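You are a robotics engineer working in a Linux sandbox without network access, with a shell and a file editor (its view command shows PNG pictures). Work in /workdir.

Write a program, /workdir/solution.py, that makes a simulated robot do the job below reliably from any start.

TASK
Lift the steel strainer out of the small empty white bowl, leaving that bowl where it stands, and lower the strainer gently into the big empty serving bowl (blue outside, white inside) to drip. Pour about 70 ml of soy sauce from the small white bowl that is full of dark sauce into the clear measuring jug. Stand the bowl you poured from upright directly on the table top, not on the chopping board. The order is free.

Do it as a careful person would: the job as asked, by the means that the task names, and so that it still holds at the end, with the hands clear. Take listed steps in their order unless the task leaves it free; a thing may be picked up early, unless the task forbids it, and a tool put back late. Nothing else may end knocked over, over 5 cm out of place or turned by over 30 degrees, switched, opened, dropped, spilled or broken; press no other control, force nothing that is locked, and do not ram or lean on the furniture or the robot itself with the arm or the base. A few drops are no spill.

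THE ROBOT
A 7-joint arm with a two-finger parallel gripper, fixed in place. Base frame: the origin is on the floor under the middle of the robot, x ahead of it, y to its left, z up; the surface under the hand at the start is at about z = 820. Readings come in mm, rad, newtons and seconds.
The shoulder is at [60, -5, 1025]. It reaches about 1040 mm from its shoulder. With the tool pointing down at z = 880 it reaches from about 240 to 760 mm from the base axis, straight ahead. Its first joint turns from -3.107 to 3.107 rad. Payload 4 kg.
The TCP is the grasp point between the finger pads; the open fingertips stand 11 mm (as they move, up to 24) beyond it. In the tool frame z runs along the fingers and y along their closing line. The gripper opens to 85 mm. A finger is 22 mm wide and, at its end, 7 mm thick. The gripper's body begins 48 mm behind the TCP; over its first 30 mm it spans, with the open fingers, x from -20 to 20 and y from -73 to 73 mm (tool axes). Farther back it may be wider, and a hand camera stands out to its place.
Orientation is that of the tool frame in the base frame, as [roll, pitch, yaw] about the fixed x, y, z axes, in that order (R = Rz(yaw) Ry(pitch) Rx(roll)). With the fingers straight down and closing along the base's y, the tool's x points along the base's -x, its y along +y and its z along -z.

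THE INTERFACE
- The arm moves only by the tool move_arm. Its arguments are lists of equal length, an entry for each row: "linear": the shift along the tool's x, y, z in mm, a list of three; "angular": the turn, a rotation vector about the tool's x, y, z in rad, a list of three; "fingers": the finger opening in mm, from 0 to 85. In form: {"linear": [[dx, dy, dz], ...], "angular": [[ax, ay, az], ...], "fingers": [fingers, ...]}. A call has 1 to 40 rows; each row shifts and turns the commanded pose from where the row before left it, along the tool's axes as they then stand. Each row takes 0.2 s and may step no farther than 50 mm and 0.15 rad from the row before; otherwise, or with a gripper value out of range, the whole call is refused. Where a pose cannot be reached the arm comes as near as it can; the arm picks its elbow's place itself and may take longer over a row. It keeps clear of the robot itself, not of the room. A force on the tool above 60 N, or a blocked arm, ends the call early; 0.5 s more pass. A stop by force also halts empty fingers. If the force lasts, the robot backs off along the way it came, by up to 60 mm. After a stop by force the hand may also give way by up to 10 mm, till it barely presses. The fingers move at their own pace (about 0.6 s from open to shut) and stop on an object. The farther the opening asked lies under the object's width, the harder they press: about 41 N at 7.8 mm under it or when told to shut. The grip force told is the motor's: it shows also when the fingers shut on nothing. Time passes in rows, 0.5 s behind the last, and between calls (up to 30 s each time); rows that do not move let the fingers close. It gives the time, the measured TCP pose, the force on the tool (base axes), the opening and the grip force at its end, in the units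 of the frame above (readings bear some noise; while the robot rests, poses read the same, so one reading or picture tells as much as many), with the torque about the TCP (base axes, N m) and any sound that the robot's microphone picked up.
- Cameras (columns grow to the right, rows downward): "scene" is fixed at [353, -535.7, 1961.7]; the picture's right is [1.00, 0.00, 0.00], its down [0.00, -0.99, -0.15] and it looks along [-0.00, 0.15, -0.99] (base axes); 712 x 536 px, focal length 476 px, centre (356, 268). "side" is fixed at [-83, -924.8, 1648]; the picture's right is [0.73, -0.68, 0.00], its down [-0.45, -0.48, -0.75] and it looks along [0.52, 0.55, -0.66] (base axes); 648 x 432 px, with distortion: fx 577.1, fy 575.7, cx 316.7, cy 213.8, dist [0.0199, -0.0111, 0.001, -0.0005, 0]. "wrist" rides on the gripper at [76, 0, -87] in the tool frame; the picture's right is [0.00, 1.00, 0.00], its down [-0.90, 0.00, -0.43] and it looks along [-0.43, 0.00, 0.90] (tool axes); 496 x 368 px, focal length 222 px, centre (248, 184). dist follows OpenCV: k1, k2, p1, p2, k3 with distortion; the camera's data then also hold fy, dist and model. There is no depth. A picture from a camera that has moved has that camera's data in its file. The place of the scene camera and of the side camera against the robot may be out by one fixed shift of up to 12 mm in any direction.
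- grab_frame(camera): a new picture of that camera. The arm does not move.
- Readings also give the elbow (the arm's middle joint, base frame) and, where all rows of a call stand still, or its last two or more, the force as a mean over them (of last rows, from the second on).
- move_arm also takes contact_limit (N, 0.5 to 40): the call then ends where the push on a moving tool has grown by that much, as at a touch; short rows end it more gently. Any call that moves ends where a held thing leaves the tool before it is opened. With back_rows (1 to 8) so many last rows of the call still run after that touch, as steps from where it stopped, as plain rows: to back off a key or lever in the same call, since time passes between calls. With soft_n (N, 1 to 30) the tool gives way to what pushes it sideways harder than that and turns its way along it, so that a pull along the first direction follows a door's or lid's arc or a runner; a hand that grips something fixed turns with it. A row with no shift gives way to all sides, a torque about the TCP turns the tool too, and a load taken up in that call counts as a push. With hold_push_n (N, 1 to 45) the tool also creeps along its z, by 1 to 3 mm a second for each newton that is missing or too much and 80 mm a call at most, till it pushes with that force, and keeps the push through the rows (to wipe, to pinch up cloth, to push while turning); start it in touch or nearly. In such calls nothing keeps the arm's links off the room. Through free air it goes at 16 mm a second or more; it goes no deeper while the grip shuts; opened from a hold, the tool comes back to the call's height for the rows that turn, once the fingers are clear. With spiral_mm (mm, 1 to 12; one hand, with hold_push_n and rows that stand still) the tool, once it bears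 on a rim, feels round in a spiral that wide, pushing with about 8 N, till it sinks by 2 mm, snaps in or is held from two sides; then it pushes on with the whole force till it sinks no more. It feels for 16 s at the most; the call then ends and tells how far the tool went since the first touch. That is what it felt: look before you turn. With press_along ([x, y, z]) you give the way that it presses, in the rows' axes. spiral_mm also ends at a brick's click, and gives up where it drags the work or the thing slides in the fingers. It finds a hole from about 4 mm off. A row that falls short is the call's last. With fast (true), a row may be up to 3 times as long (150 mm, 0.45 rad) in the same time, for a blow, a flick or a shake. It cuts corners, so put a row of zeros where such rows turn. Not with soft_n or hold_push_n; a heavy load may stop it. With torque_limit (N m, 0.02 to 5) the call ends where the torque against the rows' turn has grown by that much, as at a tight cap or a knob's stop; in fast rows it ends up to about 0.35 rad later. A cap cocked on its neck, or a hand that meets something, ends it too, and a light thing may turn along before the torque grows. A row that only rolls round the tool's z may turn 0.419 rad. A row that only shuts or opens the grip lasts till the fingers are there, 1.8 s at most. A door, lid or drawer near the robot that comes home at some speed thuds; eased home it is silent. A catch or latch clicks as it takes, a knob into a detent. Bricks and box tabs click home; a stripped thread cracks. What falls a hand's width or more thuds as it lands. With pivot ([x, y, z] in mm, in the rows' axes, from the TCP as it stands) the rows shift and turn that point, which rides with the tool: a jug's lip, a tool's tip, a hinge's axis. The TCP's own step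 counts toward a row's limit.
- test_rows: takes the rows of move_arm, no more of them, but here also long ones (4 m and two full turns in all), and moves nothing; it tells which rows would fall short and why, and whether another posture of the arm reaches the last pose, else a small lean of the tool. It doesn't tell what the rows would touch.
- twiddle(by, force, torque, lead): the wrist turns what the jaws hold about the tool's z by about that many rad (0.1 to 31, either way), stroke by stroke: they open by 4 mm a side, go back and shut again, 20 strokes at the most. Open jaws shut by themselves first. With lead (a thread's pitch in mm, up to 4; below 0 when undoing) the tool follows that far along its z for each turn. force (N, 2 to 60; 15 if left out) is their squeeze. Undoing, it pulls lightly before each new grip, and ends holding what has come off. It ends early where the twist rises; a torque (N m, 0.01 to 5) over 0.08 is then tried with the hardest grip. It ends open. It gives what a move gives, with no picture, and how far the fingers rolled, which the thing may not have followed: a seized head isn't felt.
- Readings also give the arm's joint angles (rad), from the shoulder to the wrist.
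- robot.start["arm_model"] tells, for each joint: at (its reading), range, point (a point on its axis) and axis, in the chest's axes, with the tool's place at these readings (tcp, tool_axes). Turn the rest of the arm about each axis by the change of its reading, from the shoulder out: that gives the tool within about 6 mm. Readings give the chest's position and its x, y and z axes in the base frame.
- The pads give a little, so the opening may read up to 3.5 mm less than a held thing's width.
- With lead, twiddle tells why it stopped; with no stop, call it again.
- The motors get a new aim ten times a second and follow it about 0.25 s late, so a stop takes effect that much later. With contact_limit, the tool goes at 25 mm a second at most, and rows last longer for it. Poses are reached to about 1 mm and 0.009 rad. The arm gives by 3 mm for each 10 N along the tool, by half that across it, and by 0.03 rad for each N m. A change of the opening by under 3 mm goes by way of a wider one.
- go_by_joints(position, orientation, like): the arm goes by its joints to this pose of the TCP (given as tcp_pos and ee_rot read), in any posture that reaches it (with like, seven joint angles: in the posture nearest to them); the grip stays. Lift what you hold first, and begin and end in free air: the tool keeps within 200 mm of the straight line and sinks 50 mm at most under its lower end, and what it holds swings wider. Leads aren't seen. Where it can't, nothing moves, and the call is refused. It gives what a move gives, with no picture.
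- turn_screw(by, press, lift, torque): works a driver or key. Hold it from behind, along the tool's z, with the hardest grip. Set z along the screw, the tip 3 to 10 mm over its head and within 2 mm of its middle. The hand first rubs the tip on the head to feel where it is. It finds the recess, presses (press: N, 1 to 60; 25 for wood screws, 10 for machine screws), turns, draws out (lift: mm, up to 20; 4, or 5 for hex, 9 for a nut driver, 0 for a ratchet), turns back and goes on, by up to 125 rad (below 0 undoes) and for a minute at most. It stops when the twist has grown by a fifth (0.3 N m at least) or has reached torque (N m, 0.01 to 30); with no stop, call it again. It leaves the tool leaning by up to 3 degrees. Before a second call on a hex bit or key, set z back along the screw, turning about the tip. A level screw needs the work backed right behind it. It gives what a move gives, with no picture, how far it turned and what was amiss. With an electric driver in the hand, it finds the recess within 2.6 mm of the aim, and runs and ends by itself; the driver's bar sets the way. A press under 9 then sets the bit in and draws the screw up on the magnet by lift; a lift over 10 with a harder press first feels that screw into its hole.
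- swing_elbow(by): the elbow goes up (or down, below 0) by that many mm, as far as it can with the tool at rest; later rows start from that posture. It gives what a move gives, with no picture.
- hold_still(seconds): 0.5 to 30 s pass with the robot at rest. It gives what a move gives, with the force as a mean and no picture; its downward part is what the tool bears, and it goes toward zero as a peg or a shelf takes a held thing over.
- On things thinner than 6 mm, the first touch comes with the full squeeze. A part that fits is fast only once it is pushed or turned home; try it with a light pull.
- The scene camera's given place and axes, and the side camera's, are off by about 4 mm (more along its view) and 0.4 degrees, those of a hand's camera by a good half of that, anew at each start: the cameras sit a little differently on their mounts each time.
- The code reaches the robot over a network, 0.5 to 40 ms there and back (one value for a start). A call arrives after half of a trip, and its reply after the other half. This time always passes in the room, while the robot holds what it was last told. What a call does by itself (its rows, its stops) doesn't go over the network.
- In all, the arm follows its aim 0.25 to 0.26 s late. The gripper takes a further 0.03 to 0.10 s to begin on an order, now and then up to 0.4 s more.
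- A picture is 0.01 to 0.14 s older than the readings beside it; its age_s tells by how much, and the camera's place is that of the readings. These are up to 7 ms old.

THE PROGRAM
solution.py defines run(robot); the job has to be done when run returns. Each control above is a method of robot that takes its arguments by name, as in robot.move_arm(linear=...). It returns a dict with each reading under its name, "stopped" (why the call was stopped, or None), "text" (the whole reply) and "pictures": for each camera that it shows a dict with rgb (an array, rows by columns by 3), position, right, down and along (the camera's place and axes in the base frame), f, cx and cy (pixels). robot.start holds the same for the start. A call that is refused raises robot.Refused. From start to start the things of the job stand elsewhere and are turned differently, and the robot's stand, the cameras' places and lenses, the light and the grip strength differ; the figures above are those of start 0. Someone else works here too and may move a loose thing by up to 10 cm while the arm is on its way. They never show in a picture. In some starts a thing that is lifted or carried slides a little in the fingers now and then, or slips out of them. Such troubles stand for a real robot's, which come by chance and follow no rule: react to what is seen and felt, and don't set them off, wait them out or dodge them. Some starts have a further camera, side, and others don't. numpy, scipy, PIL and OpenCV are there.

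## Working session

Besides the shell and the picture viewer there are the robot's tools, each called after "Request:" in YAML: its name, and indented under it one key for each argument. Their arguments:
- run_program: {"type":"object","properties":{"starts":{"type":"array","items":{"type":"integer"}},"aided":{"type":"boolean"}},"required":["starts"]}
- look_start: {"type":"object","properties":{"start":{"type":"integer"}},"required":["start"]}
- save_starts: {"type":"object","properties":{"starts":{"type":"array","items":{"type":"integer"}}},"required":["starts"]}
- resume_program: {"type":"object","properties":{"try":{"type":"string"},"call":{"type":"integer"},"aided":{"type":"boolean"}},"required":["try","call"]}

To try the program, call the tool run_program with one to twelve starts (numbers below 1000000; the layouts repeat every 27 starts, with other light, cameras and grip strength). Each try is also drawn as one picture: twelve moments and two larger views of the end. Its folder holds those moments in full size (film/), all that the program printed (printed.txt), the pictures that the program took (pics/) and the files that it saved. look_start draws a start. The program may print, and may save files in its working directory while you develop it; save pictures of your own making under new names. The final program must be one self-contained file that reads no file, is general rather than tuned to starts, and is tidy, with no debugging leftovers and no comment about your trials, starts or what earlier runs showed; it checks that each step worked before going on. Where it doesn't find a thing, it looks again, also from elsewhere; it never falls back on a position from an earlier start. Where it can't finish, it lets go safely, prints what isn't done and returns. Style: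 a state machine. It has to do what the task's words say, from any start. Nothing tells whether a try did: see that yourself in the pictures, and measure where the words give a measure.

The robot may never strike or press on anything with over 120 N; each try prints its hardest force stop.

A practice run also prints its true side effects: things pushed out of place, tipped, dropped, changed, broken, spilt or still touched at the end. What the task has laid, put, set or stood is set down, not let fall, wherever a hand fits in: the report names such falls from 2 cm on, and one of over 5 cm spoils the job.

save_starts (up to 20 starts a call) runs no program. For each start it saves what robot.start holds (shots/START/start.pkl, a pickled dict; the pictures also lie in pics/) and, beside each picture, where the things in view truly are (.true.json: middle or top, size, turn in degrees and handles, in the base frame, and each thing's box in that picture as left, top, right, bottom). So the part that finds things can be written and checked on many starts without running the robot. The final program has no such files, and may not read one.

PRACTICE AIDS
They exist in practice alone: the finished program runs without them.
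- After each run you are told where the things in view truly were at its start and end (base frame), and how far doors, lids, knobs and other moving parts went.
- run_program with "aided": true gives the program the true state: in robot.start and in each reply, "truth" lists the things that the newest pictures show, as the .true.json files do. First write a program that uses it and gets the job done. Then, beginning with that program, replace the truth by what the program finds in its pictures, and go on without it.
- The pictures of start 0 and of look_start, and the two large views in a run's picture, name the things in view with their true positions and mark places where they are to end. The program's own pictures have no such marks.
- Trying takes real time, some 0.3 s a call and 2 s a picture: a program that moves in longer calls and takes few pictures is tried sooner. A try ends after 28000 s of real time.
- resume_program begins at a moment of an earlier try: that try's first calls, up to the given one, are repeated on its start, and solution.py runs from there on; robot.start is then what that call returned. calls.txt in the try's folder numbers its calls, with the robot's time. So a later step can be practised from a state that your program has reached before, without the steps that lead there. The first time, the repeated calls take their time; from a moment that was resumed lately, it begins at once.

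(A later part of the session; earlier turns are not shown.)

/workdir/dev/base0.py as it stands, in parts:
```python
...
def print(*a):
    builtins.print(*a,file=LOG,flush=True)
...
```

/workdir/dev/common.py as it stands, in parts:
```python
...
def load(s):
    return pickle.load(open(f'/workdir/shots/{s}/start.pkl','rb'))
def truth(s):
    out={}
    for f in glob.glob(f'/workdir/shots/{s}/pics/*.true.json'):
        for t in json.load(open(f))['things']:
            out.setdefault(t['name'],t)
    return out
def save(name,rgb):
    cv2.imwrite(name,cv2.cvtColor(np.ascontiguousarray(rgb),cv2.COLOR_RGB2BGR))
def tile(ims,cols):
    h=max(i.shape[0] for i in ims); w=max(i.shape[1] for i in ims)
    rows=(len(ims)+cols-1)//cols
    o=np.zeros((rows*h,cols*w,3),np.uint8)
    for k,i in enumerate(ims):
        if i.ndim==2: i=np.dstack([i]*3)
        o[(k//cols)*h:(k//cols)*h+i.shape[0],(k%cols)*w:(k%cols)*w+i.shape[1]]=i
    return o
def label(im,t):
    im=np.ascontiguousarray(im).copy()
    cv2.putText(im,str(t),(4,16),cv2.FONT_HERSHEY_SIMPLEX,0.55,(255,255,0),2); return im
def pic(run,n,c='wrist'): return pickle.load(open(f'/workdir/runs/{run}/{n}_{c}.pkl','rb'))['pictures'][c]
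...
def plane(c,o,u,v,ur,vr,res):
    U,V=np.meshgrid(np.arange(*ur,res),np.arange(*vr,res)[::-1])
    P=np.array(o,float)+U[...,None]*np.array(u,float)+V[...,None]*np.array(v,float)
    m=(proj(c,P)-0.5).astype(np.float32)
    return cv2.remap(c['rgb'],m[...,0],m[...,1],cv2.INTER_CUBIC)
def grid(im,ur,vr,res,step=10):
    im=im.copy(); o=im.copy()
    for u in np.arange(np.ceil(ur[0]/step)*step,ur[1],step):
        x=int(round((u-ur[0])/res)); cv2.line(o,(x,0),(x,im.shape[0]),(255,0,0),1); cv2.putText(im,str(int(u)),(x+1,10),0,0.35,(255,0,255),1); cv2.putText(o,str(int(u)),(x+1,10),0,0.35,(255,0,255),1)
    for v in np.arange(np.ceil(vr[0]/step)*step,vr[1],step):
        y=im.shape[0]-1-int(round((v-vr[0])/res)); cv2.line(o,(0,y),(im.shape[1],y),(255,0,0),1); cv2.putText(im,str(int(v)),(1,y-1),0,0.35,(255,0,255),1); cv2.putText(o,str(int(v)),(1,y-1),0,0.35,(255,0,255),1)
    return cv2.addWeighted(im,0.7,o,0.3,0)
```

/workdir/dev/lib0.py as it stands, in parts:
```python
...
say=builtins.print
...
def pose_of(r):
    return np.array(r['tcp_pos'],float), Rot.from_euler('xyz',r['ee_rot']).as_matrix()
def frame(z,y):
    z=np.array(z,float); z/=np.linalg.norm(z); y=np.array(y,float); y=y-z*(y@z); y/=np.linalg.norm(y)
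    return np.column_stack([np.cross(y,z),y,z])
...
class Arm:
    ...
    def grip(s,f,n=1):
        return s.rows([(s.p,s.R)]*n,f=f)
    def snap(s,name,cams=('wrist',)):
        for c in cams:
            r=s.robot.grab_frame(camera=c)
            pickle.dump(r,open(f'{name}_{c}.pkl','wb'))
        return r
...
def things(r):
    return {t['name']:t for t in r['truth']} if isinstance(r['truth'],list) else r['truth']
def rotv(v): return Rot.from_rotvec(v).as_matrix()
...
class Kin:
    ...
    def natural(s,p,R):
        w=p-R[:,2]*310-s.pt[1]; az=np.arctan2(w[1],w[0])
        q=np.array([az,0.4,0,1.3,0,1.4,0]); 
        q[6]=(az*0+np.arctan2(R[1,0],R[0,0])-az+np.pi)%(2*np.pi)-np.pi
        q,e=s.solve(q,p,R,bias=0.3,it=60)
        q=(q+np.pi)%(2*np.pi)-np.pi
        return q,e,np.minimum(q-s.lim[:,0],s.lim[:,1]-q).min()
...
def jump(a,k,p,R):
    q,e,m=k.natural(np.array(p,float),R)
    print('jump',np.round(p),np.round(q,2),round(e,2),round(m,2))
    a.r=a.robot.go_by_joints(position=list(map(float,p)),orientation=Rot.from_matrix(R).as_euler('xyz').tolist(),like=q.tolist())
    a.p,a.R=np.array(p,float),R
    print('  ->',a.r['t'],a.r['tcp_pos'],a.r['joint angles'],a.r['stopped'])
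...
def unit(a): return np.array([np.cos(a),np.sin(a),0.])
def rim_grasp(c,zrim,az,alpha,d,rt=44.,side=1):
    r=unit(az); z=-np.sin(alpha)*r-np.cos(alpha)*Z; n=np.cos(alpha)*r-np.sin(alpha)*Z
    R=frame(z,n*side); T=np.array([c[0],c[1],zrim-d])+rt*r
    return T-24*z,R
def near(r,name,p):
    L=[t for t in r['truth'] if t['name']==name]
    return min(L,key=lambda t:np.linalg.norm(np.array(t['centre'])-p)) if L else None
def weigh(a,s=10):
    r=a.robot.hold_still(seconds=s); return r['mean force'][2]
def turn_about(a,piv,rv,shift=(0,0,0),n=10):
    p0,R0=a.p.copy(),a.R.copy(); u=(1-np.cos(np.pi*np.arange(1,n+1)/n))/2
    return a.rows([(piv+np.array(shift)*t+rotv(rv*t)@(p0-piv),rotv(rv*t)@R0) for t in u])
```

View /workdir/start0/pics/000_scene.png

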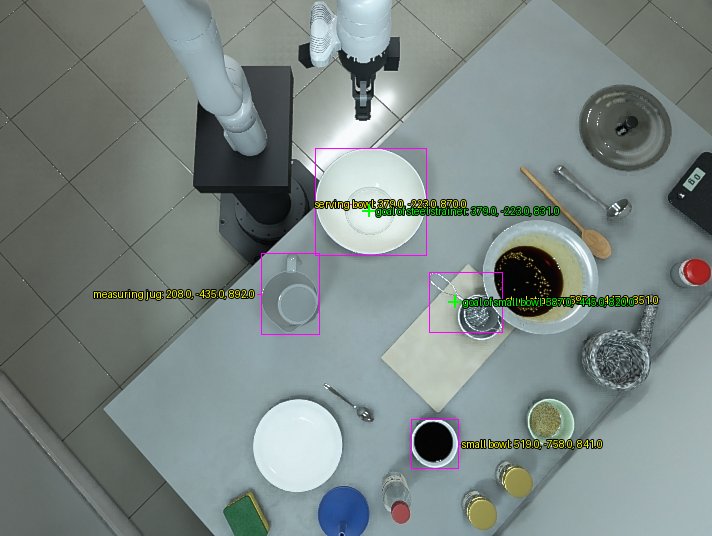

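View /workdir/start0/pics/000_side.png

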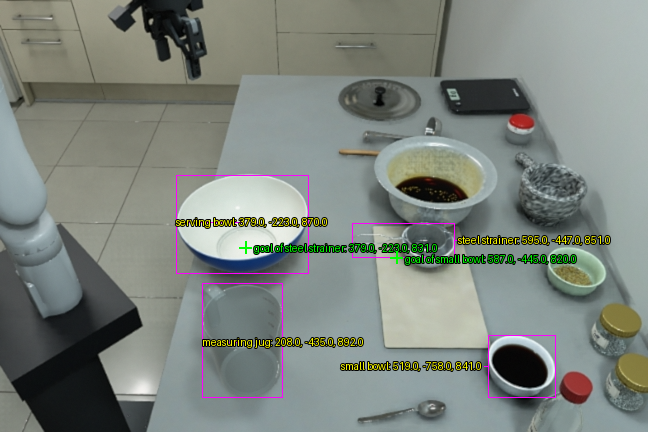

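```bash
cd /workdir; ls runs/007_start24 runs/008_start24 runs/004_start24; python3 - <<'E'
import sys; sys.path.insert(0,'dev')
from common import *
for s in range(27):
    L=[]
    for f in sorted(glob.glob(f'/workdir/shots/{s}/pics/*.true.json')):
        for t in json.load(open(f))['things']:
            k=(t['name'],tuple(t.get('centre',t.get('top'))))
            if k not in [x[0] for x in L]: L.append((k,t))
    c=load(s)['pictures']['scene']
    print(s,[ (t['name'][:8],[int(x) for x in k[1]],int(t['yaw'])) for k,t in L], np.round(c['position']), round(c['f']))
E
```

```text
runs/004_start24:
b1_wrist.pkl
b2_wrist.pkl
b3_wrist.pkl
b4_wrist.pkl
calls.txt
film
film.png
j1_wrist.pkl
j2_wrist.pkl
pics
printed.txt
s1_wrist.pkl
s2_wrist.pkl
s3_wrist.pkl
s4_wrist.pkl
solution.py
v1_wrist.pkl
v2_wrist.pkl

runs/007_start24:
b3_wrist.pkl
back_side.pkl
back_wrist.pkl
calls.txt
film
film.png
j1_wrist.pkl
j2_wrist.pkl
over_side.pkl
over_wrist.pkl
p10_wrist.pkl
p10a_wrist.pkl
p13_wrist.pkl
p13a_wrist.pkl
p15_wrist.pkl
p15a_wrist.pkl
p17_wrist.pkl
p17a_wrist.pkl
p19_wrist.pkl
p19a_wrist.pkl
p21_wrist.pkl
p21a_wrist.pkl
p23_wrist.pkl
p23a_wrist.pkl
p25_wrist.pkl
p25a_wrist.pkl
p27_wrist.pkl
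p27a_wrist.pkl
pics
printed.txt
solution.py
up_wrist.pkl

runs/008_start24:
calls.txt
contact_side.pkl
contact_wrist.pkl
end_side.pkl
end_wrist.pkl
film
film.png
g0_wrist.pkl
g1_wrist.pkl
low_wrist.pkl
over_wrist.pkl
pics
pre_wrist.pkl
printed.txt
solution.py
up_wrist.pkl
0 [('steel st', [595, -447, 851], 142), ('serving ', [379, -223, 870], -139), ('small bo', [519, -758, 841], 61), ('measurin', [208, -435, 892], 89), ('work tab', [587, -445, 820], -135)] [ 353. -536. 1962.] 476
1 [('steel st', [631, -411, 851], 142), ('serving ', [622, 45, 870], 45), ('small bo', [552, -579, 845], 65), ('measurin', [265, -438, 892], 17), ('work tab', [622, -410, 820], -135)] [ 752. -250. 1937.] 636
2 [('steel st', [595, -376, 851], 142), ('serving ', [568, 19, 870], 130), ('small bo', [609, -655, 841], -123), ('measurin', [302, -180, 892], 18), ('work tab', [587, -375, 820], -135)] [ 799. -468. 1947.] 532
3 [('steel st', [525, -447, 851], 142), ('serving ', [380, -180, 870], 36), ('small bo', [404, -739, 841], -134), ('measurin', [82, -433, 892], 97), ('work tab', [516, -445, 820], -135), ('aluminiu', [676, -397, 876], 47), ('small bo', [559, -482, 845], 47)] [ 524. -245. 1935.] 598
4 [('steel st', [637, 55, 851], -173), ('serving ', [375, 152, 870], -179), ('small bo', [472, -89, 841], -9), ('measurin', [304, -345, 892], -53), ('work tab', [630, 50, 820], -90)] [ 427. -406. 1844.] 495
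5 [('steel st', [595, -376, 851], 142), ('serving ', [441, -118, 870], 160), ('small bo', [535, -516, 845], 167), ('measurin', [189, -298, 892], -13), ('work tab', [587, -375, 820], -135)] [ 382. -382. 2244.] 709
6 [('steel st', [595, -376, 851], 142), ('serving ', [469, -74, 870], -37), ('small bo', [671, -566, 841], -111), ('measurin', [221, -370, 892], -155), ('work tab', [587, -375, 820], -135)] [ 639. -198. 1910.] 595
7 [('steel st', [637, 55, 851], -173), ('serving ', [332, 247, 870], -175), ('small bo', [678, -99, 845], -14), ('measurin', [327, -391, 892], -163), ('work tab', [630, 50, 820], -90)] [ 286. -184. 1962.] 533
8 [('steel st', [595, -376, 851], 142), ('serving ', [585, 26, 870], -52), ('small bo', [478, -499, 845], -172), ('measurin', [341, -209, 892], 133), ('work tab', [587, -375, 820], -135)] [ 576.  -92. 1945.] 632
9 [('steel st', [560, -411, 851], 142), ('serving ', [537, -85, 870], -135), ('small bo', [495, -570, 845], -56), ('measurin', [120, -465, 892], -50), ('work tab', [552, -410, 820], -135)] [ 427. -110. 1930.] 562
10 [('steel st', [595, -447, 851], 142), ('serving ', [571, -40, 870], 46), ('small bo', [501, -588, 845], 130), ('measurin', [81, -488, 892], -99), ('work tab', [587, -445, 820], -135)] [ 357.   59. 2284.] 647
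11 [('steel st', [525, -376, 851], 142), ('serving ', [401, -139, 870], -44), ('small bo', [412, -513, 845], -109), ('measurin', [207, -359, 892], -101), ('work tab', [516, -375, 820], -135)] [ 326. -516. 1833.] 496
12 [('steel st', [489, -411, 851], 142), ('serving ', [394, -134, 870], -43), ('small bo', [302, -423, 841], -35), ('measurin', [48, -484, 892], 121), ('work tab', [481, -410, 820], -135)] [ 244. -508. 1888.] 523
13 [('steel st', [631, -411, 851], 142), ('serving ', [608, -85, 870], -135), ('small bo', [540, -569, 845], 46), ('measurin', [188, -446, 892], -78), ('work tab', [622, -410, 820], -135)] [ 736. -360. 1888.] 623
14 [('steel st', [560, -411, 851], 142), ('serving ', [542, 21, 870], 141), ('small bo', [492, -575, 845], -87), ('measurin', [323, -443, 892], 26), ('work tab', [552, -410, 820], -135)] [ 578.   55. 1937.] 567
15 [('steel st', [595, -376, 851], 142), ('serving ', [530, -9, 870], 36), ('small bo', [543, -537, 845], 164), ('measurin', [206, -388, 892], 126), ('work tab', [587, -375, 820], -135)] [ 444. -406. 1919.] 460
16 [('steel st', [737, 105, 851], -173), ('serving ', [437, 288, 870], 75), ('small bo', [894, -187, 841], -162), ('measurin', [428, -291, 892], -77), ('work tab', [730, 100, 820], -90)] [ 640.  -35. 1997.] 463
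17 [('steel st', [687, 55, 851], -173), ('serving ', [440, 270, 870], -90), ('small bo', [737, -101, 845], 100), ('measurin', [411, 11, 892], 89), ('work tab', [680, 50, 820], -90)] [ 816.  112. 1877.] 590
18 [('steel st', [595, -376, 851], 142), ('serving ', [423, -107, 870], -39), ('small bo', [554, -684, 841], -112), ('measurin', [182, -323, 892], -62), ('work tab', [587, -375, 820], -135)] [ 366. -419. 1985.] 510
19 [('steel st', [631, -411, 851], 142), ('serving ', [556, -31, 870], 47), ('small bo', [414, -451, 841], 167), ('measurin', [320, -241, 892], -90), ('work tab', [622, -410, 820], -135)] [ 752. -318. 1832.] 596
20 [('steel st', [525, -376, 851], 142), ('serving ', [432, -36, 870], -146), ('small bo', [461, -547, 845], 155), ('measurin', [172, -331, 892], -142), ('work tab', [516, -375, 820], -135)] [ 345. -387. 1927.] 464
21 [('steel st', [560, -411, 851], 142), ('serving ', [499, -63, 870], 144), ('small bo', [487, -566, 845], 13), ('measurin', [325, -309, 892], -92), ('work tab', [552, -410, 820], -135)] [ 239. -415. 1914.] 718
22 [('steel st', [560, -411, 851], 142), ('serving ', [371, -184, 870], -42), ('small bo', [554, -689, 841], -85), ('measurin', [91, -487, 892], -112), ('work tab', [552, -410, 820], -135)] [ 463.  -74. 2257.] 736
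23 [('steel st', [595, -376, 851], 142), ('serving ', [433, -131, 870], 57), ('small bo', [565, -674, 841], -82), ('measurin', [142, -370, 892], -159), ('work tab', [587, -375, 820], -135), ('small bo', [630, -411, 845], 47), ('chopping', [575, -455, 822], 47)] [ 613. -572. 2283.] 646
24 [('steel st', [595, -447, 851], 142), ('serving ', [612, 0, 870], -49), ('small bo', [347, -452, 841], 18), ('measurin', [149, -407, 892], 40), ('work tab', [587, -445, 820], -135)] [ 220. -164. 2305.] 736
25 [('steel st', [489, -411, 851], 142), ('serving ', [544, 59, 870], -136), ('small bo', [490, -682, 841], -137), ('measurin', [17, -425, 892], 60), ('work tab', [481, -410, 820], -135)] [ 448. -627. 1986.] 407
26 [('steel st', [595, -376, 851], 142), ('serving ', [461, -76, 870], 42), ('small bo', [631, -598, 841], 132), ('measurin', [284, -418, 892], -136), ('work tab', [587, -375, 820], -135), ('small bo', [630, -411, 845], 47), ('chopping', [575, -455, 822], 47)] [ 552. -381. 1930.] 471
```

```bash
cd /workdir; sed -n '/^def run/,$p' runs/007_start24/solution.py | head -70; cat > dev/exp_bowl.py <<'E'
class Watch:
    def __init__(s,a,name): s.a=a; s.name=name; s.last=None; s.out=[]; s.n=0
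    def __call__(s,tag):
        a=s.a; t=near(a.r,s.name,a.p)
        if t is None: return
        p,R=pose_of(a.r); h=R.T@(np.array(t['centre'])-p)
        print('   ',tag,t['centre'],t['yaw'],t['tilt'],np.round(h,1))
        if s.last is None or np.linalg.norm(h-s.last)>2.0 or abs(t['tilt']-s.tilt)>1.5:
            s.out.append(f"{tag}@{a.r['t']}:{np.round(h).astype(int).tolist()} tilt{t['tilt']} w{a.r['width']} g{a.r['grip_force']}"); s.last=h; s.tilt=t['tilt']
            a.snap(f'h{s.n}'); s.n+=1
def run(robot):
    a=Arm(robot); k=Kin(robot.start); st=Watch(a,'small bowl')
    try: go(robot,a,k,st)
    finally: say(' | '.join(st.out), 'LOST' if a.r['stopped'] else '')
def go(robot,a,k,st):
    T=things(robot.start); s=np.array(T['steel strainer']['centre'])
    b=max([t for t in robot.start['truth'] if t['name']=='small bowl'],key=lambda t:np.linalg.norm(np.array(t['centre'])-s))
    c=np.array(b['centre'],float); zr=c[2]+21
    az0=np.arctan2(-5-c[1],60-c[0])
    for daz,gam in [(0,0),(30,15),(45,20),(45,28)]:
        p,R=rim_grasp(c,zr,az0+np.radians(daz),np.radians(16),13,rt=44.5)
        if gam:
            tip=p+24*R[:,2]
            opts=[R@rotv([0,np.radians(g),0]) for g in (gam,-gam)]
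            R=max(opts,key=lambda M:-M[:,2]@unit(az0)); p=tip-24*R[:,2]+Z*5*np.sin(np.radians(gam))
            if R[:,0]@unit(az0)>0: R=R@np.diag([-1,-1,1.])
        q,e,m=k.natural(p,R)
        if e<1 and q[3]>0.3: break
    say('grasp',daz,gam,np.round(q,2))
    jump(a,k,p-R[:,2]*200,R); a.grip(30)
    a.go(p-R[:,2]*80); a.snap('pre'); a.go(p-R[:,2]*25); a.go(p,v=4,contact_limit=4)
    if a.r['stopped']: return
    for f in (10,6,0): a.grip(f)
    st('closed')
    a.go(p+Z*10,v=2,smooth=False); st('10')
    for h in (40,80,150):
        a.go(p+Z*h+unit(az0)*h*0.3,v=10); st(h)
        if a.r['stopped']: return
    say('weight',weigh(a,20)); st('held')
    p0=a.p.copy(); tgt=p0+unit(az0)*150
    for f in [.5,1,.5,0]*5:
        a.go(p0+(tgt-p0)*f,v=12); st(round(f,2))
        if a.r['stopped']: return
    for h in (80,15):
        a.go(p+Z*h+unit(az0)*(h-15)*0.3,v=10); st(h)
        if a.r['stopped']: return
    a.go(p-Z*5,v=1.0,smooth=False,contact_limit=3); say('touch',np.round(a.p-p,1),a.r['force']); 
    a.r['stopped']=None
    a.grip(10); a.grip(30); a.go(a.p-R[:,2]*60,v=8)
E
cat dev/lib0.py dev/exp_bowl.py > solution.py
```

```text
def run(robot):
    a=Arm(robot); k=Kin(robot.start); T=things(robot.start)
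    c=np.array(T['small bowl']['centre'],float); zr=T['small bowl']['foot_top_z'][1]; j=np.array(T['measuring jug']['centre'],float)
    al=np.radians(16)
    for attempt in range(3):
        az=np.arctan2(c[1],c[0]-60)+np.pi
        p,R=rim_grasp(c,zr,az,al,14,rt=44.5)
        if attempt==0: jump(a,k,p+[0,0,200],R)
        a.grip(30)
        a.go(p-R[:,2]*40,R); a.go(p,v=6)
        for f in [10,6,0]:
            a.grip(f)
        a.go(p+[0,0,10],v=2)
        if not a.r['stopped']: a.go(p+[0,0,1015-zr],v=12)
        if not a.r['stopped']: break
        print('LOST'); a.grip(30); a.go(p+[0,0,100]); r=a.snap('lost',('side','wrist')); c=np.array(near(r,'small bowl',c)['centre'])
    print('w1',weigh(a,30)); r=a.snap('up'); print(near(r,'small bowl',c))
    cc=np.array([c[0],c[1],1015.])
    az2=np.arctan2(j[1],j[0]-60)+np.pi
    lip=np.array([j[0],j[1],1015.])+unit(az2)*5
    c2=lip+unit(az2)*51
    turn_about(a,cc,Z*(az2-az),c2-cc,n=30)
    if a.r['stopped']: return
    r=a.snap('over',('side','wrist')); print(near(r,'small bowl',c2))
    axis=np.cross(Z,-unit(az2))
    th=0
    for t in [10,13,15,17,19,21,23,25,27]:
        turn_about(a,lip,axis*np.radians(t-th),[0,0,-0.6*(t-th)],n=max(4,t-th)); lip=lip+[0,0,-0.6*(t-th)]; th=t
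        if a.r['stopped']: return
        r=a.snap(f'p{t}a',('wrist',))
        w=[weigh(a,5),weigh(a,20)]
        r=a.snap(f'p{t}',('wrist',)); print('TILT',t,w,near(r,'small bowl',c2))
    turn_about(a,lip,-axis*np.radians(th),[0,0,0.6*th],n=15)
    print('w2',weigh(a,30),weigh(a,30)); r=a.snap('back',('side','wrist')); print(near(r,'small bowl',c2))
    turn_about(a,c2,Z*(az-az2),cc-c2,n=30)
    if a.r['stopped']: return
    a.go(p+[0,0,10],v=15); a.go(p,v=2); a.grip(10); a.grip(30); a.go(p-R[:,2]*60); a.grip(85)
    shot(a,k,'b3',(c[0],c[1],1015),np.degrees(az)+180,90,True)
    shot(a,k,'j1',(j[0],j[1],1120),np.degrees(az2)+180,90,True)
    shot(a,k,'j2',(j[0]+150,j[1]+150,1050),225,45,False)
```

Request:
run_program:
  starts: [7,14,24,16,0]
  aided: true

```text
start 7: the program ran to its end; ended at 115 s after 42 calls; force stops 0; side effects: none; picture: runs/013_start7/film.png
truly, at the start (base frame, mm): steel strainer middle [637.0, 55.0, 851.0], turned -173.0 degrees; serving bowl middle [332.0, 247.0, 870.0], turned -175.0 degrees; small bowl middle [678.0, -99.0, 845.0], turned -14.0 degrees; measuring jug middle [327.0, -391.0, 892.0], turned -163.0 degrees; work table top [630.0, 50.0, 820.0], turned -90.0 degrees
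truly, at the end (base frame, mm): steel strainer middle [637.0, 55.0, 851.0], turned -173.0 degrees; serving bowl middle [332.0, 247.0, 870.0], turned -175.0 degrees; small bowl middle [678.0, -98.0, 845.0], turned -15.0 degrees; measuring jug middle [327.0, -391.0, 892.0], turned -163.0 degrees; work table top [630.0, 50.0, 820.0], turned -90.0 degrees; chopping board middle [678.0, -15.0, 822.0], turned 91.0 degrees; small bowl middle [686.0, 54.0, 845.0], turned 91.0 degrees; teaspoon middle [610.0, -295.0, 827.0], turned 10.0 degrees; aluminium pot middle [708.0, 197.0, 876.0], turned 91.0 degrees; sauce bottle middle [810.0, -350.0, 911.0], turned -102.0 degrees; lid middle [810.0, -350.0, 998.0], turned -102.0 degrees; green bowl middle [955.0, -5.0, 841.0], turned -90.0 degrees; side plate middle [595.0, -440.0, 830.0], turned -90.0 degrees; lid middle [975.0, -150.0, 887.0], turned -80.0 degrees; salt jar middle [975.0, -150.0, 855.0], turned -80.0 degrees; lid middle [965.0, -250.0, 887.0], turned -96.0 degrees
grasp 0 0 [-0.16  0.61  0.    1.62 -0.01  0.62 -1.55]
weight -2.16
touch [0.2 0.3 3.5] [1.0, -0.1, -1.2]
closed@22.3:[-1, -41, 44] tilt0 w5.4 g40.0 | 10@23.8:[0, -39, 47] tilt3 w5.4 g39.7

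start 14: the program ran to its end; ended at 106 s after 54 calls; force stops 0; side effects: none; picture: runs/013_start14/film.png
truly, at the start (base frame, mm): steel strainer middle [560.0, -411.0, 851.0], turned 142.0 degrees; serving bowl middle [542.0, 21.0, 870.0], turned 141.0 degrees; small bowl middle [492.0, -575.0, 845.0], turned -87.0 degrees; measuring jug middle [323.0, -443.0, 892.0], turned 26.0 degrees; work table top [552.0, -410.0, 820.0], turned -135.0 degrees
truly, at the end (base frame, mm): steel strainer middle [560.0, -411.0, 851.0], turned 142.0 degrees; serving bowl middle [542.0, 21.0, 870.0], turned 141.0 degrees; small bowl middle [487.0, -579.0, 845.0], turned -89.0 degrees; measuring jug middle [327.0, -435.0, 892.0], turned 9.0 degrees; work table top [552.0, -410.0, 820.0], turned -135.0 degrees; chopping board middle [539.0, -490.0, 822.0], turned 47.0 degrees; small bowl middle [594.0, -446.0, 845.0], turned 47.0 degrees; teaspoon middle [294.0, -640.0, 827.0], turned -35.0 degrees; lid middle [396.0, -820.0, 998.0], turned -147.0 degrees; sauce bottle middle [396.0, -820.0, 911.0], turned -147.0 degrees; aluminium pot middle [711.0, -361.0, 876.0], turned 47.0 degrees; lid middle [654.0, -795.0, 887.0], turned -125.0 degrees; green bowl middle [743.0, -679.0, 841.0], turned -135.0 degrees; salt jar middle [654.0, -795.0, 855.0], turned -125.0 degrees; side plate middle [180.0, -732.0, 830.0], turned -135.0 degrees; lid middle [576.0, -859.0, 887.0], turned -141.0 degrees
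grasp 0 0 [-0.93  0.8   0.    1.24 -0.    0.82 -1.56]
weight -2.13
touch [-0.2 -0.5 15.7] [-0.3, 0.5, 0.4]
closed@13.8:[0, -41, 44] tilt0 w6.0 g39.8 | 0.5@45.1:[1, -40, 45] tilt2 w5.2 g39.2 | 1@47.7:[0, -39, 49] tilt4 w5.2 g38.9 | 1@57.9:[1, -37, 52] tilt5 w4.8 g38.7 | 0.5@60.5:[1, -36, 53] tilt7 w4.8 g38.8 | 0.5@65.6:[2, -35, 55] tilt9 w4.8 g38.6 | 1@68.2:[1, -38, 52] tilt5 w5.3 g39.0 | 0.5@70.8:[1, -35, 55] tilt9 w5.0 g38.6 | 0.5@75.9:[3, -34, 56] tilt11 w5.0 g38.4 | 1@78.5:[4, -38, 53] tilt8 w5.0 g38.8 | 0.5@81.1:[5, -36, 56] tilt11 w4.4 g38.3 | 1@88.8:[5, -37, 54] tilt9 w4.8 g38.2 | 0.5@91.3:[5, -36, 56] tilt12 w4.6 g38.2 | 15@99.6:[5, -36, 55] tilt10 w4.7 g38.5

start 24: the program ran to its end; ended at 106 s after 44 calls; force stops 0; side effects: none; picture: runs/013_start24/film.png
truly, at the start (base frame, mm): steel strainer middle [595.0, -447.0, 851.0], turned 142.0 degrees; serving bowl middle [612.0, 0.0, 870.0], turned -49.0 degrees; small bowl middle [347.0, -452.0, 841.0], turned 18.0 degrees; measuring jug middle [149.0, -407.0, 892.0], turned 40.0 degrees; work table top [587.0, -445.0, 820.0], turned -135.0 degrees
truly, at the end (base frame, mm): steel strainer middle [595.0, -447.0, 851.0], turned 142.0 degrees; serving bowl middle [612.0, 0.0, 870.0], turned -49.0 degrees; small bowl middle [344.0, -451.0, 841.0], turned 17.0 degrees; measuring jug middle [149.0, -407.0, 892.0], turned 40.0 degrees; work table top [587.0, -445.0, 820.0], turned -135.0 degrees; right table drawer middle [216.0, -520.0, 721.0], slid to 0.0 (shut 0.0, open 320.0); teaspoon middle [329.0, -675.0, 827.0], turned -35.0 degrees; chopping board middle [575.0, -525.0, 822.0], turned 47.0 degrees; small bowl middle [630.0, -482.0, 845.0], turned 47.0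 degrees; side plate middle [216.0, -767.0, 830.0], turned -135.0 degrees; aluminium pot middle [747.0, -397.0, 876.0], turned 47.0 degrees
truly, parts that move: right table drawer slides from 0 (shut) to 320 (open) mm: 0 at the start, 0 to 0 on the way, 0 at the end
grasp 0 0 [-1.01  0.46  0.    1.94 -0.01  0.46 -1.56]
weight -2.15
touch [-0.3  0.2 14.5] [-0.1, -0.4, -1.4]
closed@13.9:[0, -41, 44] tilt0 w5.1 g40.4 | 0.5@65.6:[1, -39, 47] tilt3 w5.1 g40.4 | 1@78.3:[0, -37, 50] tilt6 w5.1 g40.3 | 0.5@80.9:[1, -35, 54] tilt9 w4.8 g39.9

start 16: the program ran to its end; ended at 116 s after 42 calls; force stops 0; side effects: none; picture: runs/013_start16/film.png
truly, at the start (base frame, mm): steel strainer middle [737.0, 105.0, 851.0], turned -173.0 degrees; serving bowl middle [437.0, 288.0, 870.0], turned 75.0 degrees; small bowl middle [894.0, -187.0, 841.0], turned -162.0 degrees; measuring jug middle [428.0, -291.0, 892.0], turned -77.0 degrees; work table top [730.0, 100.0, 820.0], turned -90.0 degrees
truly, at the end (base frame, mm): steel strainer middle [737.0, 105.0, 851.0], turned -173.0 degrees; serving bowl middle [437.0, 288.0, 870.0], turned 75.0 degrees; small bowl middle [893.0, -187.0, 841.0], turned -160.0 degrees; measuring jug middle [428.0, -291.0, 892.0], turned -77.0 degrees; work table top [730.0, 100.0, 820.0], turned -90.0 degrees; sauce bottle middle [910.0, -300.0, 911.0], turned -102.0 degrees; teaspoon middle [710.0, -245.0, 827.0], turned 10.0 degrees; lid middle [910.0, -300.0, 998.0], turned -102.0 degrees; lid middle [1065.0, -200.0, 887.0], turned -96.0 degrees; chopping board middle [778.0, 35.0, 822.0], turned 91.0 degrees; funnel middle [880.0, -430.0, 882.0], turned -50.0 degrees; sugar jar middle [1065.0, -200.0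, 855.0], turned -96.0 degrees; side plate middle [695.0, -390.0, 830.0], turned -90.0 degrees; lid middle [1075.0, -100.0, 887.0], turned -80.0 degrees; salt jar middle [1075.0, -100.0, 855.0], turned -80.0 degrees; small bowl middle [786.0, 104.0, 845.0], turned 91.0 degrees
grasp 30 15 [-0.21  1.15  0.    0.54  0.1   1.09 -1.12]
weight -2.12
touch [-0.  -0.2  2.8] [-0.1, 0.4, -0.7]
closed@21.6:[-6, -40, 45] tilt0 w5.6 g19.4 | 10@23.3:[-6, -39, 45] tilt3 w5.0 g19.4

start 0: the program ran to its end; ended at 112 s after 42 calls; force stops 0; side effects: none; picture: runs/013_start0/film.png
truly, at the start (base frame, mm): steel strainer middle [595.0, -447.0, 851.0], turned 142.0 degrees; serving bowl middle [379.0, -223.0, 870.0], turned -139.0 degrees; small bowl middle [519.0, -758.0, 841.0], turned 61.0 degrees; measuring jug middle [208.0, -435.0, 892.0], turned 89.0 degrees; work table top [587.0, -445.0, 820.0], turned -135.0 degrees
truly, at the end (base frame, mm): steel strainer middle [595.0, -447.0, 851.0], turned 142.0 degrees; serving bowl middle [379.0, -223.0, 870.0], turned -139.0 degrees; small bowl middle [520.0, -758.0, 841.0], turned 63.0 degrees; measuring jug middle [208.0, -435.0, 892.0], turned 89.0 degrees; work table top [587.0, -445.0, 820.0], turned -135.0 degrees; sauce bottle middle [432.0, -856.0, 911.0], turned -147.0 degrees; teaspoon middle [329.0, -675.0, 827.0], turned -35.0 degrees; lid middle [432.0, -856.0, 998.0], turned -147.0 degrees; lid middle [612.0, -894.0, 887.0], turned -141.0 degrees; chopping board middle [575.0, -525.0, 822.0], turned 47.0 degrees; sugar jar middle [612.0, -894.0, 855.0], turned -141.0 degrees; funnel middle [318.0, -926.0, 882.0], turned -95.0 degrees; lid middle [690.0, -831.0, 887.0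], turned -125.0 degrees; salt jar middle [690.0, -831.0, 855.0], turned -125.0 degrees; side plate middle [216.0, -767.0, 830.0], turned -135.0 degrees; small bowl middle [630.0, -482.0, 845.0], turned 47.0 degrees
grasp 45 20 [-1.05  1.25  0.    0.35  0.05  1.11 -0.83]
weight -2.13
touch [ 0.6 -0.7  3.4] [-0.6, 0.4, -2.1]
closed@16.4:[-9, -40, 44] tilt0 w5.5 g39.4 | 10@18.0:[-9, -39, 45] tilt2 w5.3 g39.2
```

```bash
cd /workdir; python3 - <<'E'
import sys; sys.path.insert(0,'dev')
from common import *
ims=[label(pic('013_start14',n)['rgb'],n) for n in ['pre','h0','h4','h12']]+[label(pic('013_start16',n)['rgb'],n) for n in ['pre','h1']]+[label(pic('013_start0',n)['rgb'],n) for n in ['pre','h1']]+[label(pic('007_start24',n)['rgb'],n) for n in ['over']]
save('dev/t.png',tile(ims,3))
E
```

```text
(no output)
```

View /workdir/dev/t.png

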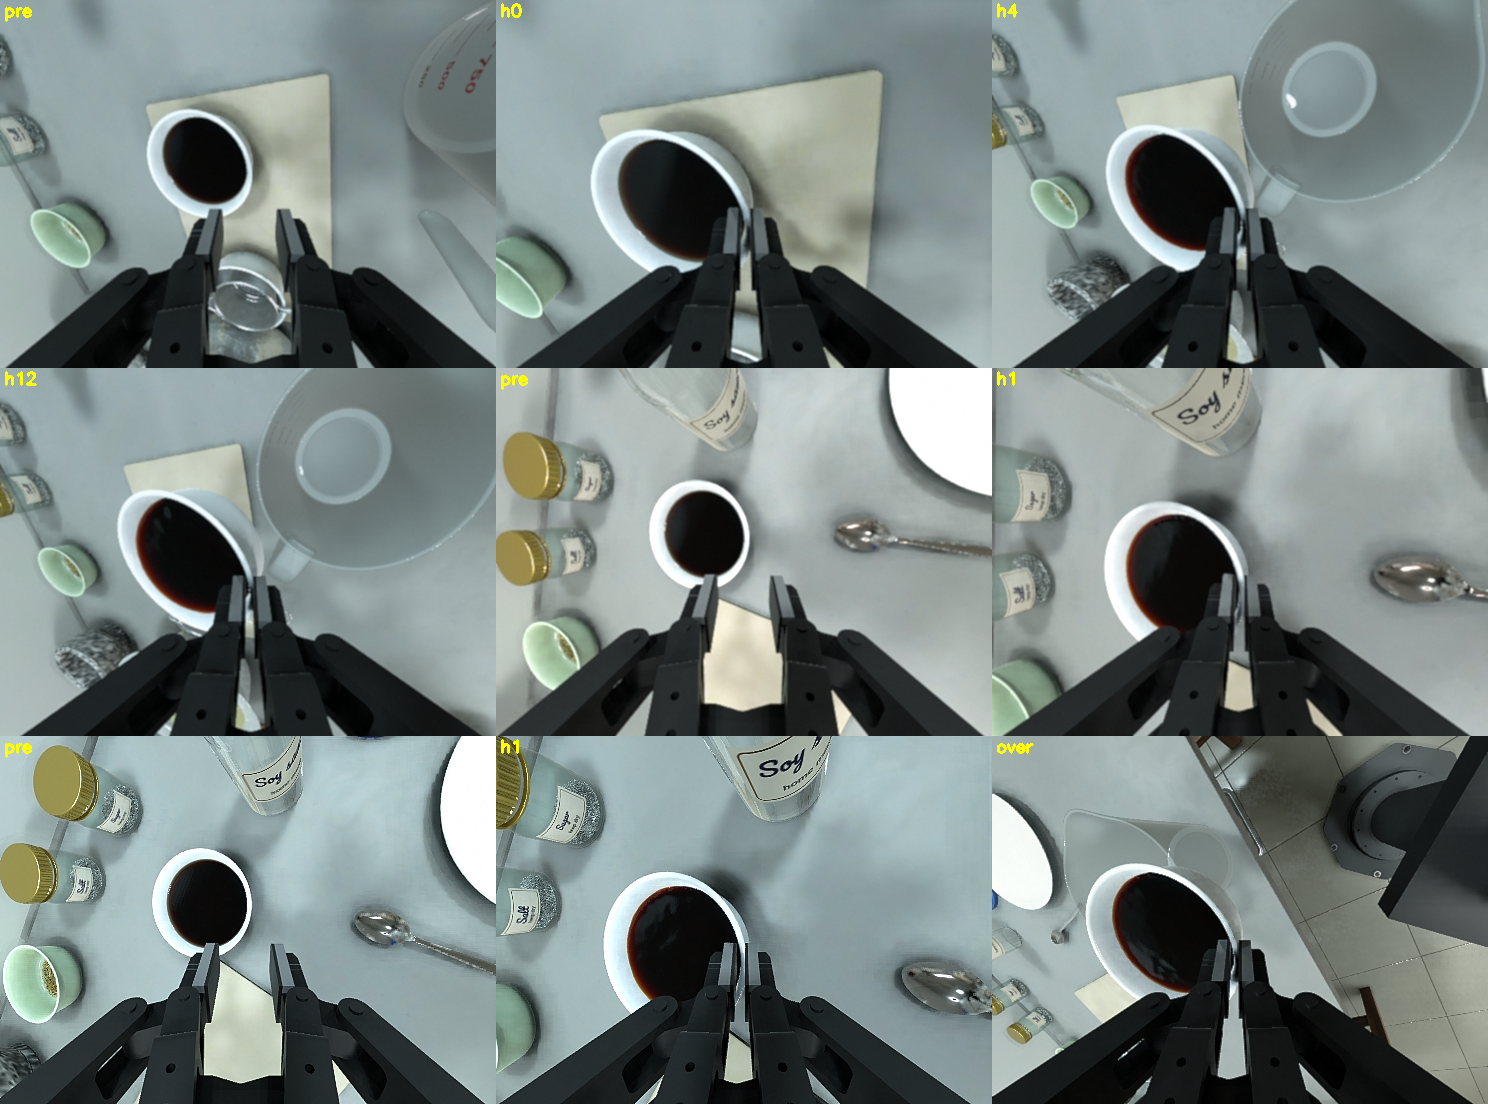

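```bash
cd /workdir; python3 - <<'E'
import sys; sys.path.insert(0,'dev')
from common import *
for s in range(0,40,2):
    c=load(s)['pictures']['scene']; p=np.array(c['position']); a=np.array(c['along']); q=p+a*(820-p[2])/a[2]
    T=truth(s)
    az={k[:4]:int(np.degrees(np.arctan2(t['centre'][1]+5,t['centre'][0]-60))) for k,t in T.items() if k in('steel strainer','serving bowl','small bowl','measuring jug')}
    print(s,np.round(q[:2]),int(np.degrees(np.arctan2(q[1]+5,q[0]-60))),az,load(s)['tcp_pos'])
E
cat > dev/exp_hand.py <<'E'
def run(robot):
    a=Arm(robot); k=Kin(robot.start)
    c=robot.start['pictures']['side']; P=np.array([330.,-400,1250]); view=P-np.array(c['position']); view/=np.linalg.norm(view)
    z=-Z+view*view[2]
    jump(a,k,P,frame(z,view)); a.grip(30); a.snap('y30',('side',)); pickle.dump((a.p,a.R),open('y30.pkl','wb'))
    a.go(P,a.R@rotv([0,0,np.pi/2*(1 if a.r['joint angles'][6]>0 else -1)])); a.snap('x30',('side',)); pickle.dump((a.p,a.R),open('x30.pkl','wb'))
    a.grip(48); a.snap('x48',('side',)); pickle.dump((a.p,a.R),open('x48.pkl','wb'))
    T=things(robot.start); c=np.array(T['small bowl']['centre'],float); zr=c[2]+21
    az=np.arctan2(-5-c[1],60-c[0])
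    p,R=rim_grasp(c,zr,az,np.radians(16),15,rt=44.5)
    jump(a,k,p-R[:,2]*250,R); a.grip(30); a.go(p-R[:,2]*25); a.go(p,v=4,contact_limit=4)
    for f in (10,6,0): a.grip(f)
    a.go(p+Z*10,v=2,smooth=False); a.go(p+Z*60,v=8)
    w=[weigh(a,30) for _ in range(4)]; say('full',w,np.mean(w),near(a.r,'small bowl',a.p)['tilt'])
    lip=c+Z*81-unit(az)*51; axis=np.cross(Z,-unit(az)); th=0
    for t in (15,20,25,28):
        turn_about(a,lip,axis*np.radians(t-th),n=max(4,t-th)); th=t
        w=[weigh(a,5),weigh(a,30),weigh(a,30)]; say(t,w,np.mean(w[1:]),near(a.r,'small bowl',a.p)['tilt'])
    turn_about(a,lip,-axis*np.radians(th),n=15)
    w=[weigh(a,30) for _ in range(4)]; say('rest',w,np.mean(w))
E
cat dev/lib0.py dev/exp_hand.py > solution.py
```

```text
0 [ 352. -361.] -50 {'stee': -39, 'serv': -34, 'smal': -58, 'meas': -71} [358.3, -114.5, 1200.9]
2 [ 435. -202.] -27 {'stee': -34, 'serv': 2, 'smal': -49, 'meas': -35} [127.5, -353.8, 1176.0]
4 [360. -20.] -2 {'stee': 5, 'serv': 26, 'smal': -11, 'meas': -54} [246.4, -283.8, 1214.5]
6 [ 284. -315.] -54 {'stee': -34, 'serv': -9, 'smal': -42, 'meas': -66} [241.7, -288.5, 1176.1]
8 [ 434. -190.] -26 {'stee': -34, 'serv': 3, 'smal': -49, 'meas': -35} [361.7, 103.6, 1176.0]
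10 [ 277. -277.] -51 {'stee': -39, 'serv': -3, 'smal': -52, 'meas': -87} [359.8, -110.0, 1175.9]
12 [ 226. -184.] -47 {'stee': -43, 'serv': -21, 'smal': -59, 'meas': -91} [178.6, -330.7, 1216.0]
14 [ 402. -186.] -27 {'stee': -39, 'serv': 3, 'smal': -52, 'meas': -59} [376.4, 6.8, 1175.9]
16 [452. -49.] -6 {'stee': 9, 'serv': 37, 'smal': -12, 'meas': -37} [372.6, 52.3, 1175.9]
18 [ 373. -345.] -47 {'stee': -34, 'serv': -15, 'smal': -53, 'meas': -69} [375.7, -23.5, 1206.9]
20 [ 283. -200.] -41 {'stee': -38, 'serv': -4, 'smal': -53, 'meas': -71} [259.0, -273.0, 1176.0]
22 [ 296. -352.] -55 {'stee': -39, 'serv': -29, 'smal': -54, 'meas': -86} [6.6, -376.1, 1175.9]
24 [ 334. -158.] -29 {'stee': -39, 'serv': 0, 'smal': -57, 'meas': -77} [376.1, 15.4, 1176.3]
26 [ 396. -251.] -36 {'stee': -34, 'serv': -10, 'smal': -46, 'meas': -61} [367.1, -277.3, 1175.9]
28 [ 366. -199.] -32 {'stee': -35, 'serv': 5, 'smal': -49, 'meas': -64} [372.8, 51.6, 1201.7]
30 [ 263. -321.] -57 {'stee': -43, 'serv': -28, 'smal': -64, 'meas': -87} [354.7, -125.3, 1175.9]
32 [ 346. -197.] -33 {'stee': -34, 'serv': -16, 'smal': -47, 'meas': -66} [65.5, -370.4, 1176.1]
34 [246.  -3.] 0 {'stee': 5, 'serv': 42, 'smal': -8, 'meas': -55} [360.1, -108.9, 1176.1]
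36 [ 250. -263.] -53 {'stee': -39, 'serv': -9, 'smal': -52, 'meas': -82} [301.7, -224.6, 1245.1]
38 [ 221. -257.] -57 {'stee': -38, 'serv': -21, 'smal': -55, 'meas': -67} [168.0, -336.8, 1222.4]
```

Request:
run_program:
  starts: [19]
  aided: true

```text
start 19: the program ran to its end; ended at 561 s after 41 calls; force stops 0; side effects: spilled 50 ml or g; bowl full is still touched; something was spilt; picture: runs/014_start19/film.png
truly, at the start (base frame, mm): steel strainer middle [631.0, -411.0, 851.0], turned 142.0 degrees; serving bowl middle [556.0, -31.0, 870.0], turned 47.0 degrees; small bowl middle [414.0, -451.0, 841.0], turned 167.0 degrees; measuring jug middle [320.0, -241.0, 892.0], turned -90.0 degrees; work table top [622.0, -410.0, 820.0], turned -135.0 degrees
truly, at the end (base frame, mm): steel strainer middle [631.0, -411.0, 851.0], turned 142.0 degrees; serving bowl middle [556.0, -31.0, 870.0], turned 47.0 degrees; small bowl middle [413.0, -450.0, 902.0], turned 166.0 degrees; measuring jug middle [320.0, -241.0, 892.0], turned -90.0 degrees; work table top [622.0, -410.0, 820.0], turned -135.0 degrees; teaspoon middle [364.0, -640.0, 827.0], turned -35.0 degrees; chopping board middle [610.0, -490.0, 822.0], turned 47.0 degrees; small bowl middle [665.0, -446.0, 845.0], turned 47.0 degrees; side plate middle [251.0, -732.0, 830.0], turned -135.0 degrees; aluminium pot middle [782.0, -361.0, 876.0], turned 47.0 degrees; sauce bottle middle [467.0, -820.0, 911.0], turned -147.0 degrees
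truly, parts that move: right table drawer slides from 0 (shut) to 320 (open) mm: 0 at the start, 0 to 0 on the way, 0 at the end
full [-2.12, -2.13, -2.13, -2.15] -2.1325 0
15 [-2.24, -2.12, -2.12] -2.12 15
20 [-2.06, -1.93, -1.95] -1.94 20
25 [-1.85, -1.75, -1.75] -1.75 25
28 [-1.57, -1.55, -1.63] -1.5899999999999999 27
rest [-1.6, -1.6, -1.57, -1.57] -1.5850000000000002
```

```bash
cd /workdir; python3 - <<'E'
import sys; sys.path.insert(0,'dev')
from common import *
ims=[]
for n,ax in [('y30',0),('x30',1),('x48',1)]:
    c=pic('014_start19',n,'side'); p,R=pickle.load(open(f'runs/014_start19/{n}.pkl','rb'))
    ur=(-140,140); vr=(-40,330)
    im=plane(c,p,R[:,ax],-R[:,2],ur,vr,0.55); im=np.clip((im/255.)**0.6*255,0,255).astype(np.uint8)
    ims.append(grid(im,ur,vr,0.55,20))
save('dev/t.png',tile(ims,3))
E
cat > dev/exp_dens.py <<'E'
def run(robot):
    a=Arm(robot); k=Kin(robot.start)
    T=things(robot.start); c=np.array(T['small bowl']['centre'],float); zr=c[2]+21
    az=np.arctan2(-5-c[1],60-c[0])
    p,R=rim_grasp(c,zr,az,np.radians(16),15,rt=44.5)
    jump(a,k,p-R[:,2]*250,R); a.grip(30); a.go(p-R[:,2]*25); a.go(p,v=4,contact_limit=4)
    for f in (10,6,0): a.grip(f)
    a.go(p+Z*10,v=2,smooth=False); a.go(p+Z*60,v=8)
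    w=[weigh(a,30) for _ in range(8)]; say('full',np.mean(w),near(a.r,'small bowl',a.p)['tilt'])
    lip=c+Z*81-unit(az)*51; axis=np.cross(Z,-unit(az)); th=0
    for t in ((18,22,26,30,34,38,42) if c[0]>400 else (18,21,24,27,30,33)):
        turn_about(a,lip,axis*np.radians(t-th),n=max(4,t-th)); th=t
        w=[weigh(a,8),weigh(a,30),weigh(a,30),weigh(a,30)]; say(t,round(np.mean(w[1:]),3),near(a.r,'small bowl',a.p)['tilt'])
    turn_about(a,lip,-axis*np.radians(th),n=15)
    w=[weigh(a,30) for _ in range(8)]; say('rest',np.mean(w))
E
cat dev/lib0.py dev/exp_dens.py > solution.py
```

```text
(no output)
```

View /workdir/dev/t.png

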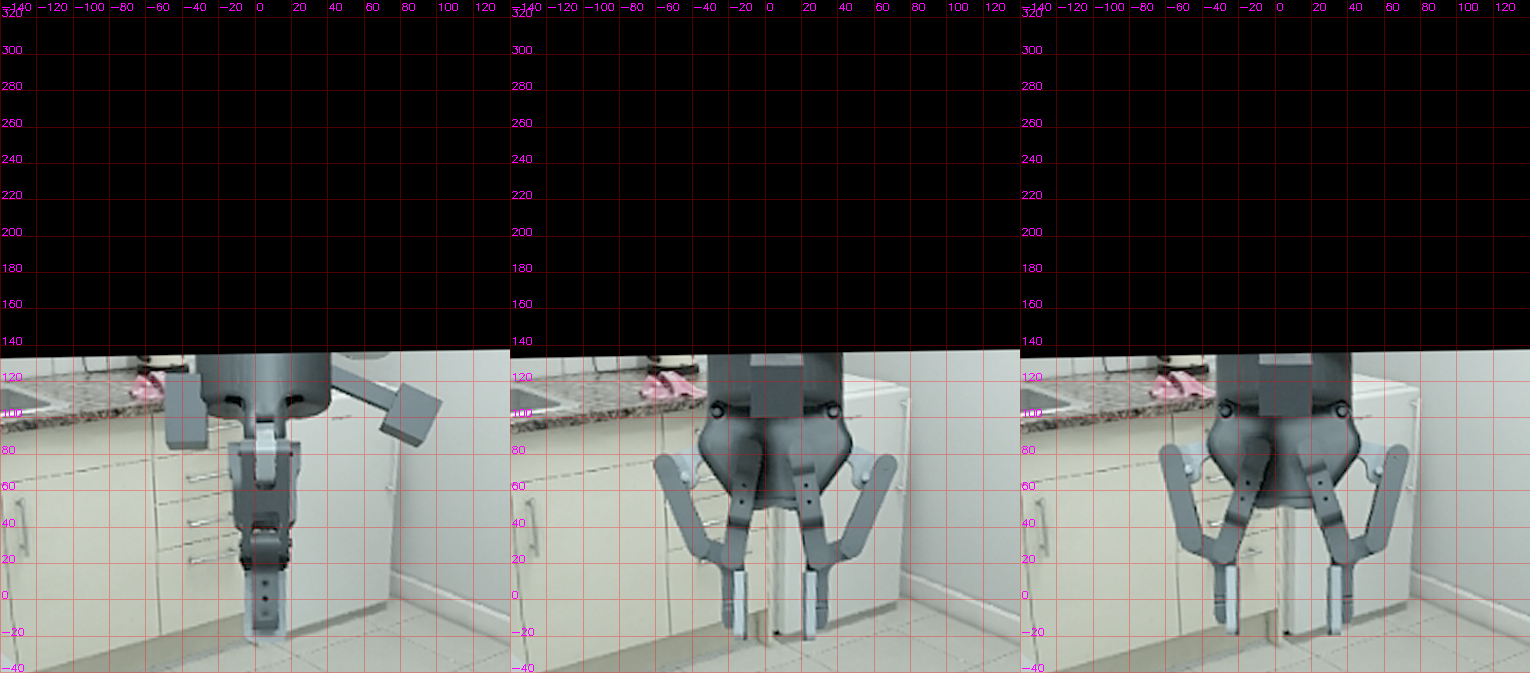

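Request:
run_program:
  starts: [19,12]
  aided: true

```text
start 19: the program ran to its end; ended at 1230 s after 61 calls; force stops 0; side effects: spilled 93 ml or g; bowl full is still touched; something was spilt; picture: runs/015_start19/film.png
truly, at the start (base frame, mm): steel strainer middle [631.0, -411.0, 851.0], turned 142.0 degrees; serving bowl middle [556.0, -31.0, 870.0], turned 47.0 degrees; small bowl middle [414.0, -451.0, 841.0], turned 167.0 degrees; measuring jug middle [320.0, -241.0, 892.0], turned -90.0 degrees; work table top [622.0, -410.0, 820.0], turned -135.0 degrees
truly, at the end (base frame, mm): steel strainer middle [631.0, -411.0, 851.0], turned 142.0 degrees; serving bowl middle [556.0, -31.0, 870.0], turned 47.0 degrees; small bowl middle [414.0, -452.0, 903.0], turned 168.0 degrees; measuring jug middle [288.0, -309.0, 892.0], turned -84.0 degrees; work table top [622.0, -410.0, 820.0], turned -135.0 degrees; teaspoon middle [364.0, -640.0, 827.0], turned -35.0 degrees; chopping board middle [610.0, -490.0, 822.0], turned 47.0 degrees; small bowl middle [665.0, -446.0, 845.0], turned 47.0 degrees; side plate middle [251.0, -732.0, 830.0], turned -135.0 degrees; aluminium pot middle [782.0, -361.0, 876.0], turned 47.0 degrees; sauce bottle middle [467.0, -820.0, 911.0], turned -147.0 degrees
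truly, parts that move: right table drawer slides from 0 (shut) to 320 (open) mm: 0 at the start, 0 to 0 on the way, 0 at the end
full -2.125 0
18 -2.08 18
22 -1.823 22
26 -1.677 26
30 -1.48 29
34 -1.313 33
38 -1.14 37
42 -1.097 38
rest -1.1

start 12: the program ran to its end; ended at 1120 s after 56 calls; force stops 0; side effects: spilled 77 ml or g; bowl full is still touched; something was spilt; picture: runs/015_start12/film.png
truly, at the start (base frame, mm): steel strainer middle [489.0, -411.0, 851.0], turned 142.0 degrees; serving bowl middle [394.0, -134.0, 870.0], turned -43.0 degrees; small bowl middle [302.0, -423.0, 841.0], turned -35.0 degrees; measuring jug middle [48.0, -484.0, 892.0], turned 121.0 degrees; work table top [481.0, -410.0, 820.0], turned -135.0 degrees
truly, at the end (base frame, mm): steel strainer middle [489.0, -411.0, 851.0], turned 142.0 degrees; serving bowl middle [394.0, -134.0, 870.0], turned -43.0 degrees; small bowl middle [303.0, -423.0, 900.0], turned -34.0 degrees; measuring jug middle [48.0, -484.0, 892.0], turned 121.0 degrees; work table top [481.0, -410.0, 820.0], turned -135.0 degrees; chopping board middle [469.0, -490.0, 822.0], turned 47.0 degrees; small bowl middle [524.0, -446.0, 845.0], turned 47.0 degrees; teaspoon middle [223.0, -640.0, 827.0], turned -35.0 degrees; aluminium pot middle [641.0, -361.0, 876.0], turned 47.0 degrees; side plate middle [110.0, -732.0, 830.0], turned -135.0 degrees; sauce bottle middle [325.0, -820.0, 911.0], turned -147.0 degrees; lid middle [325.0, -820.0, 998.0], turned -147.0 degrees
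full -2.145 0
18 -2.08 18
21 -1.917 21
24 -1.733 24
27 -1.593 27
30 -1.39 30
33 -1.293 33
rest -1.28625
```

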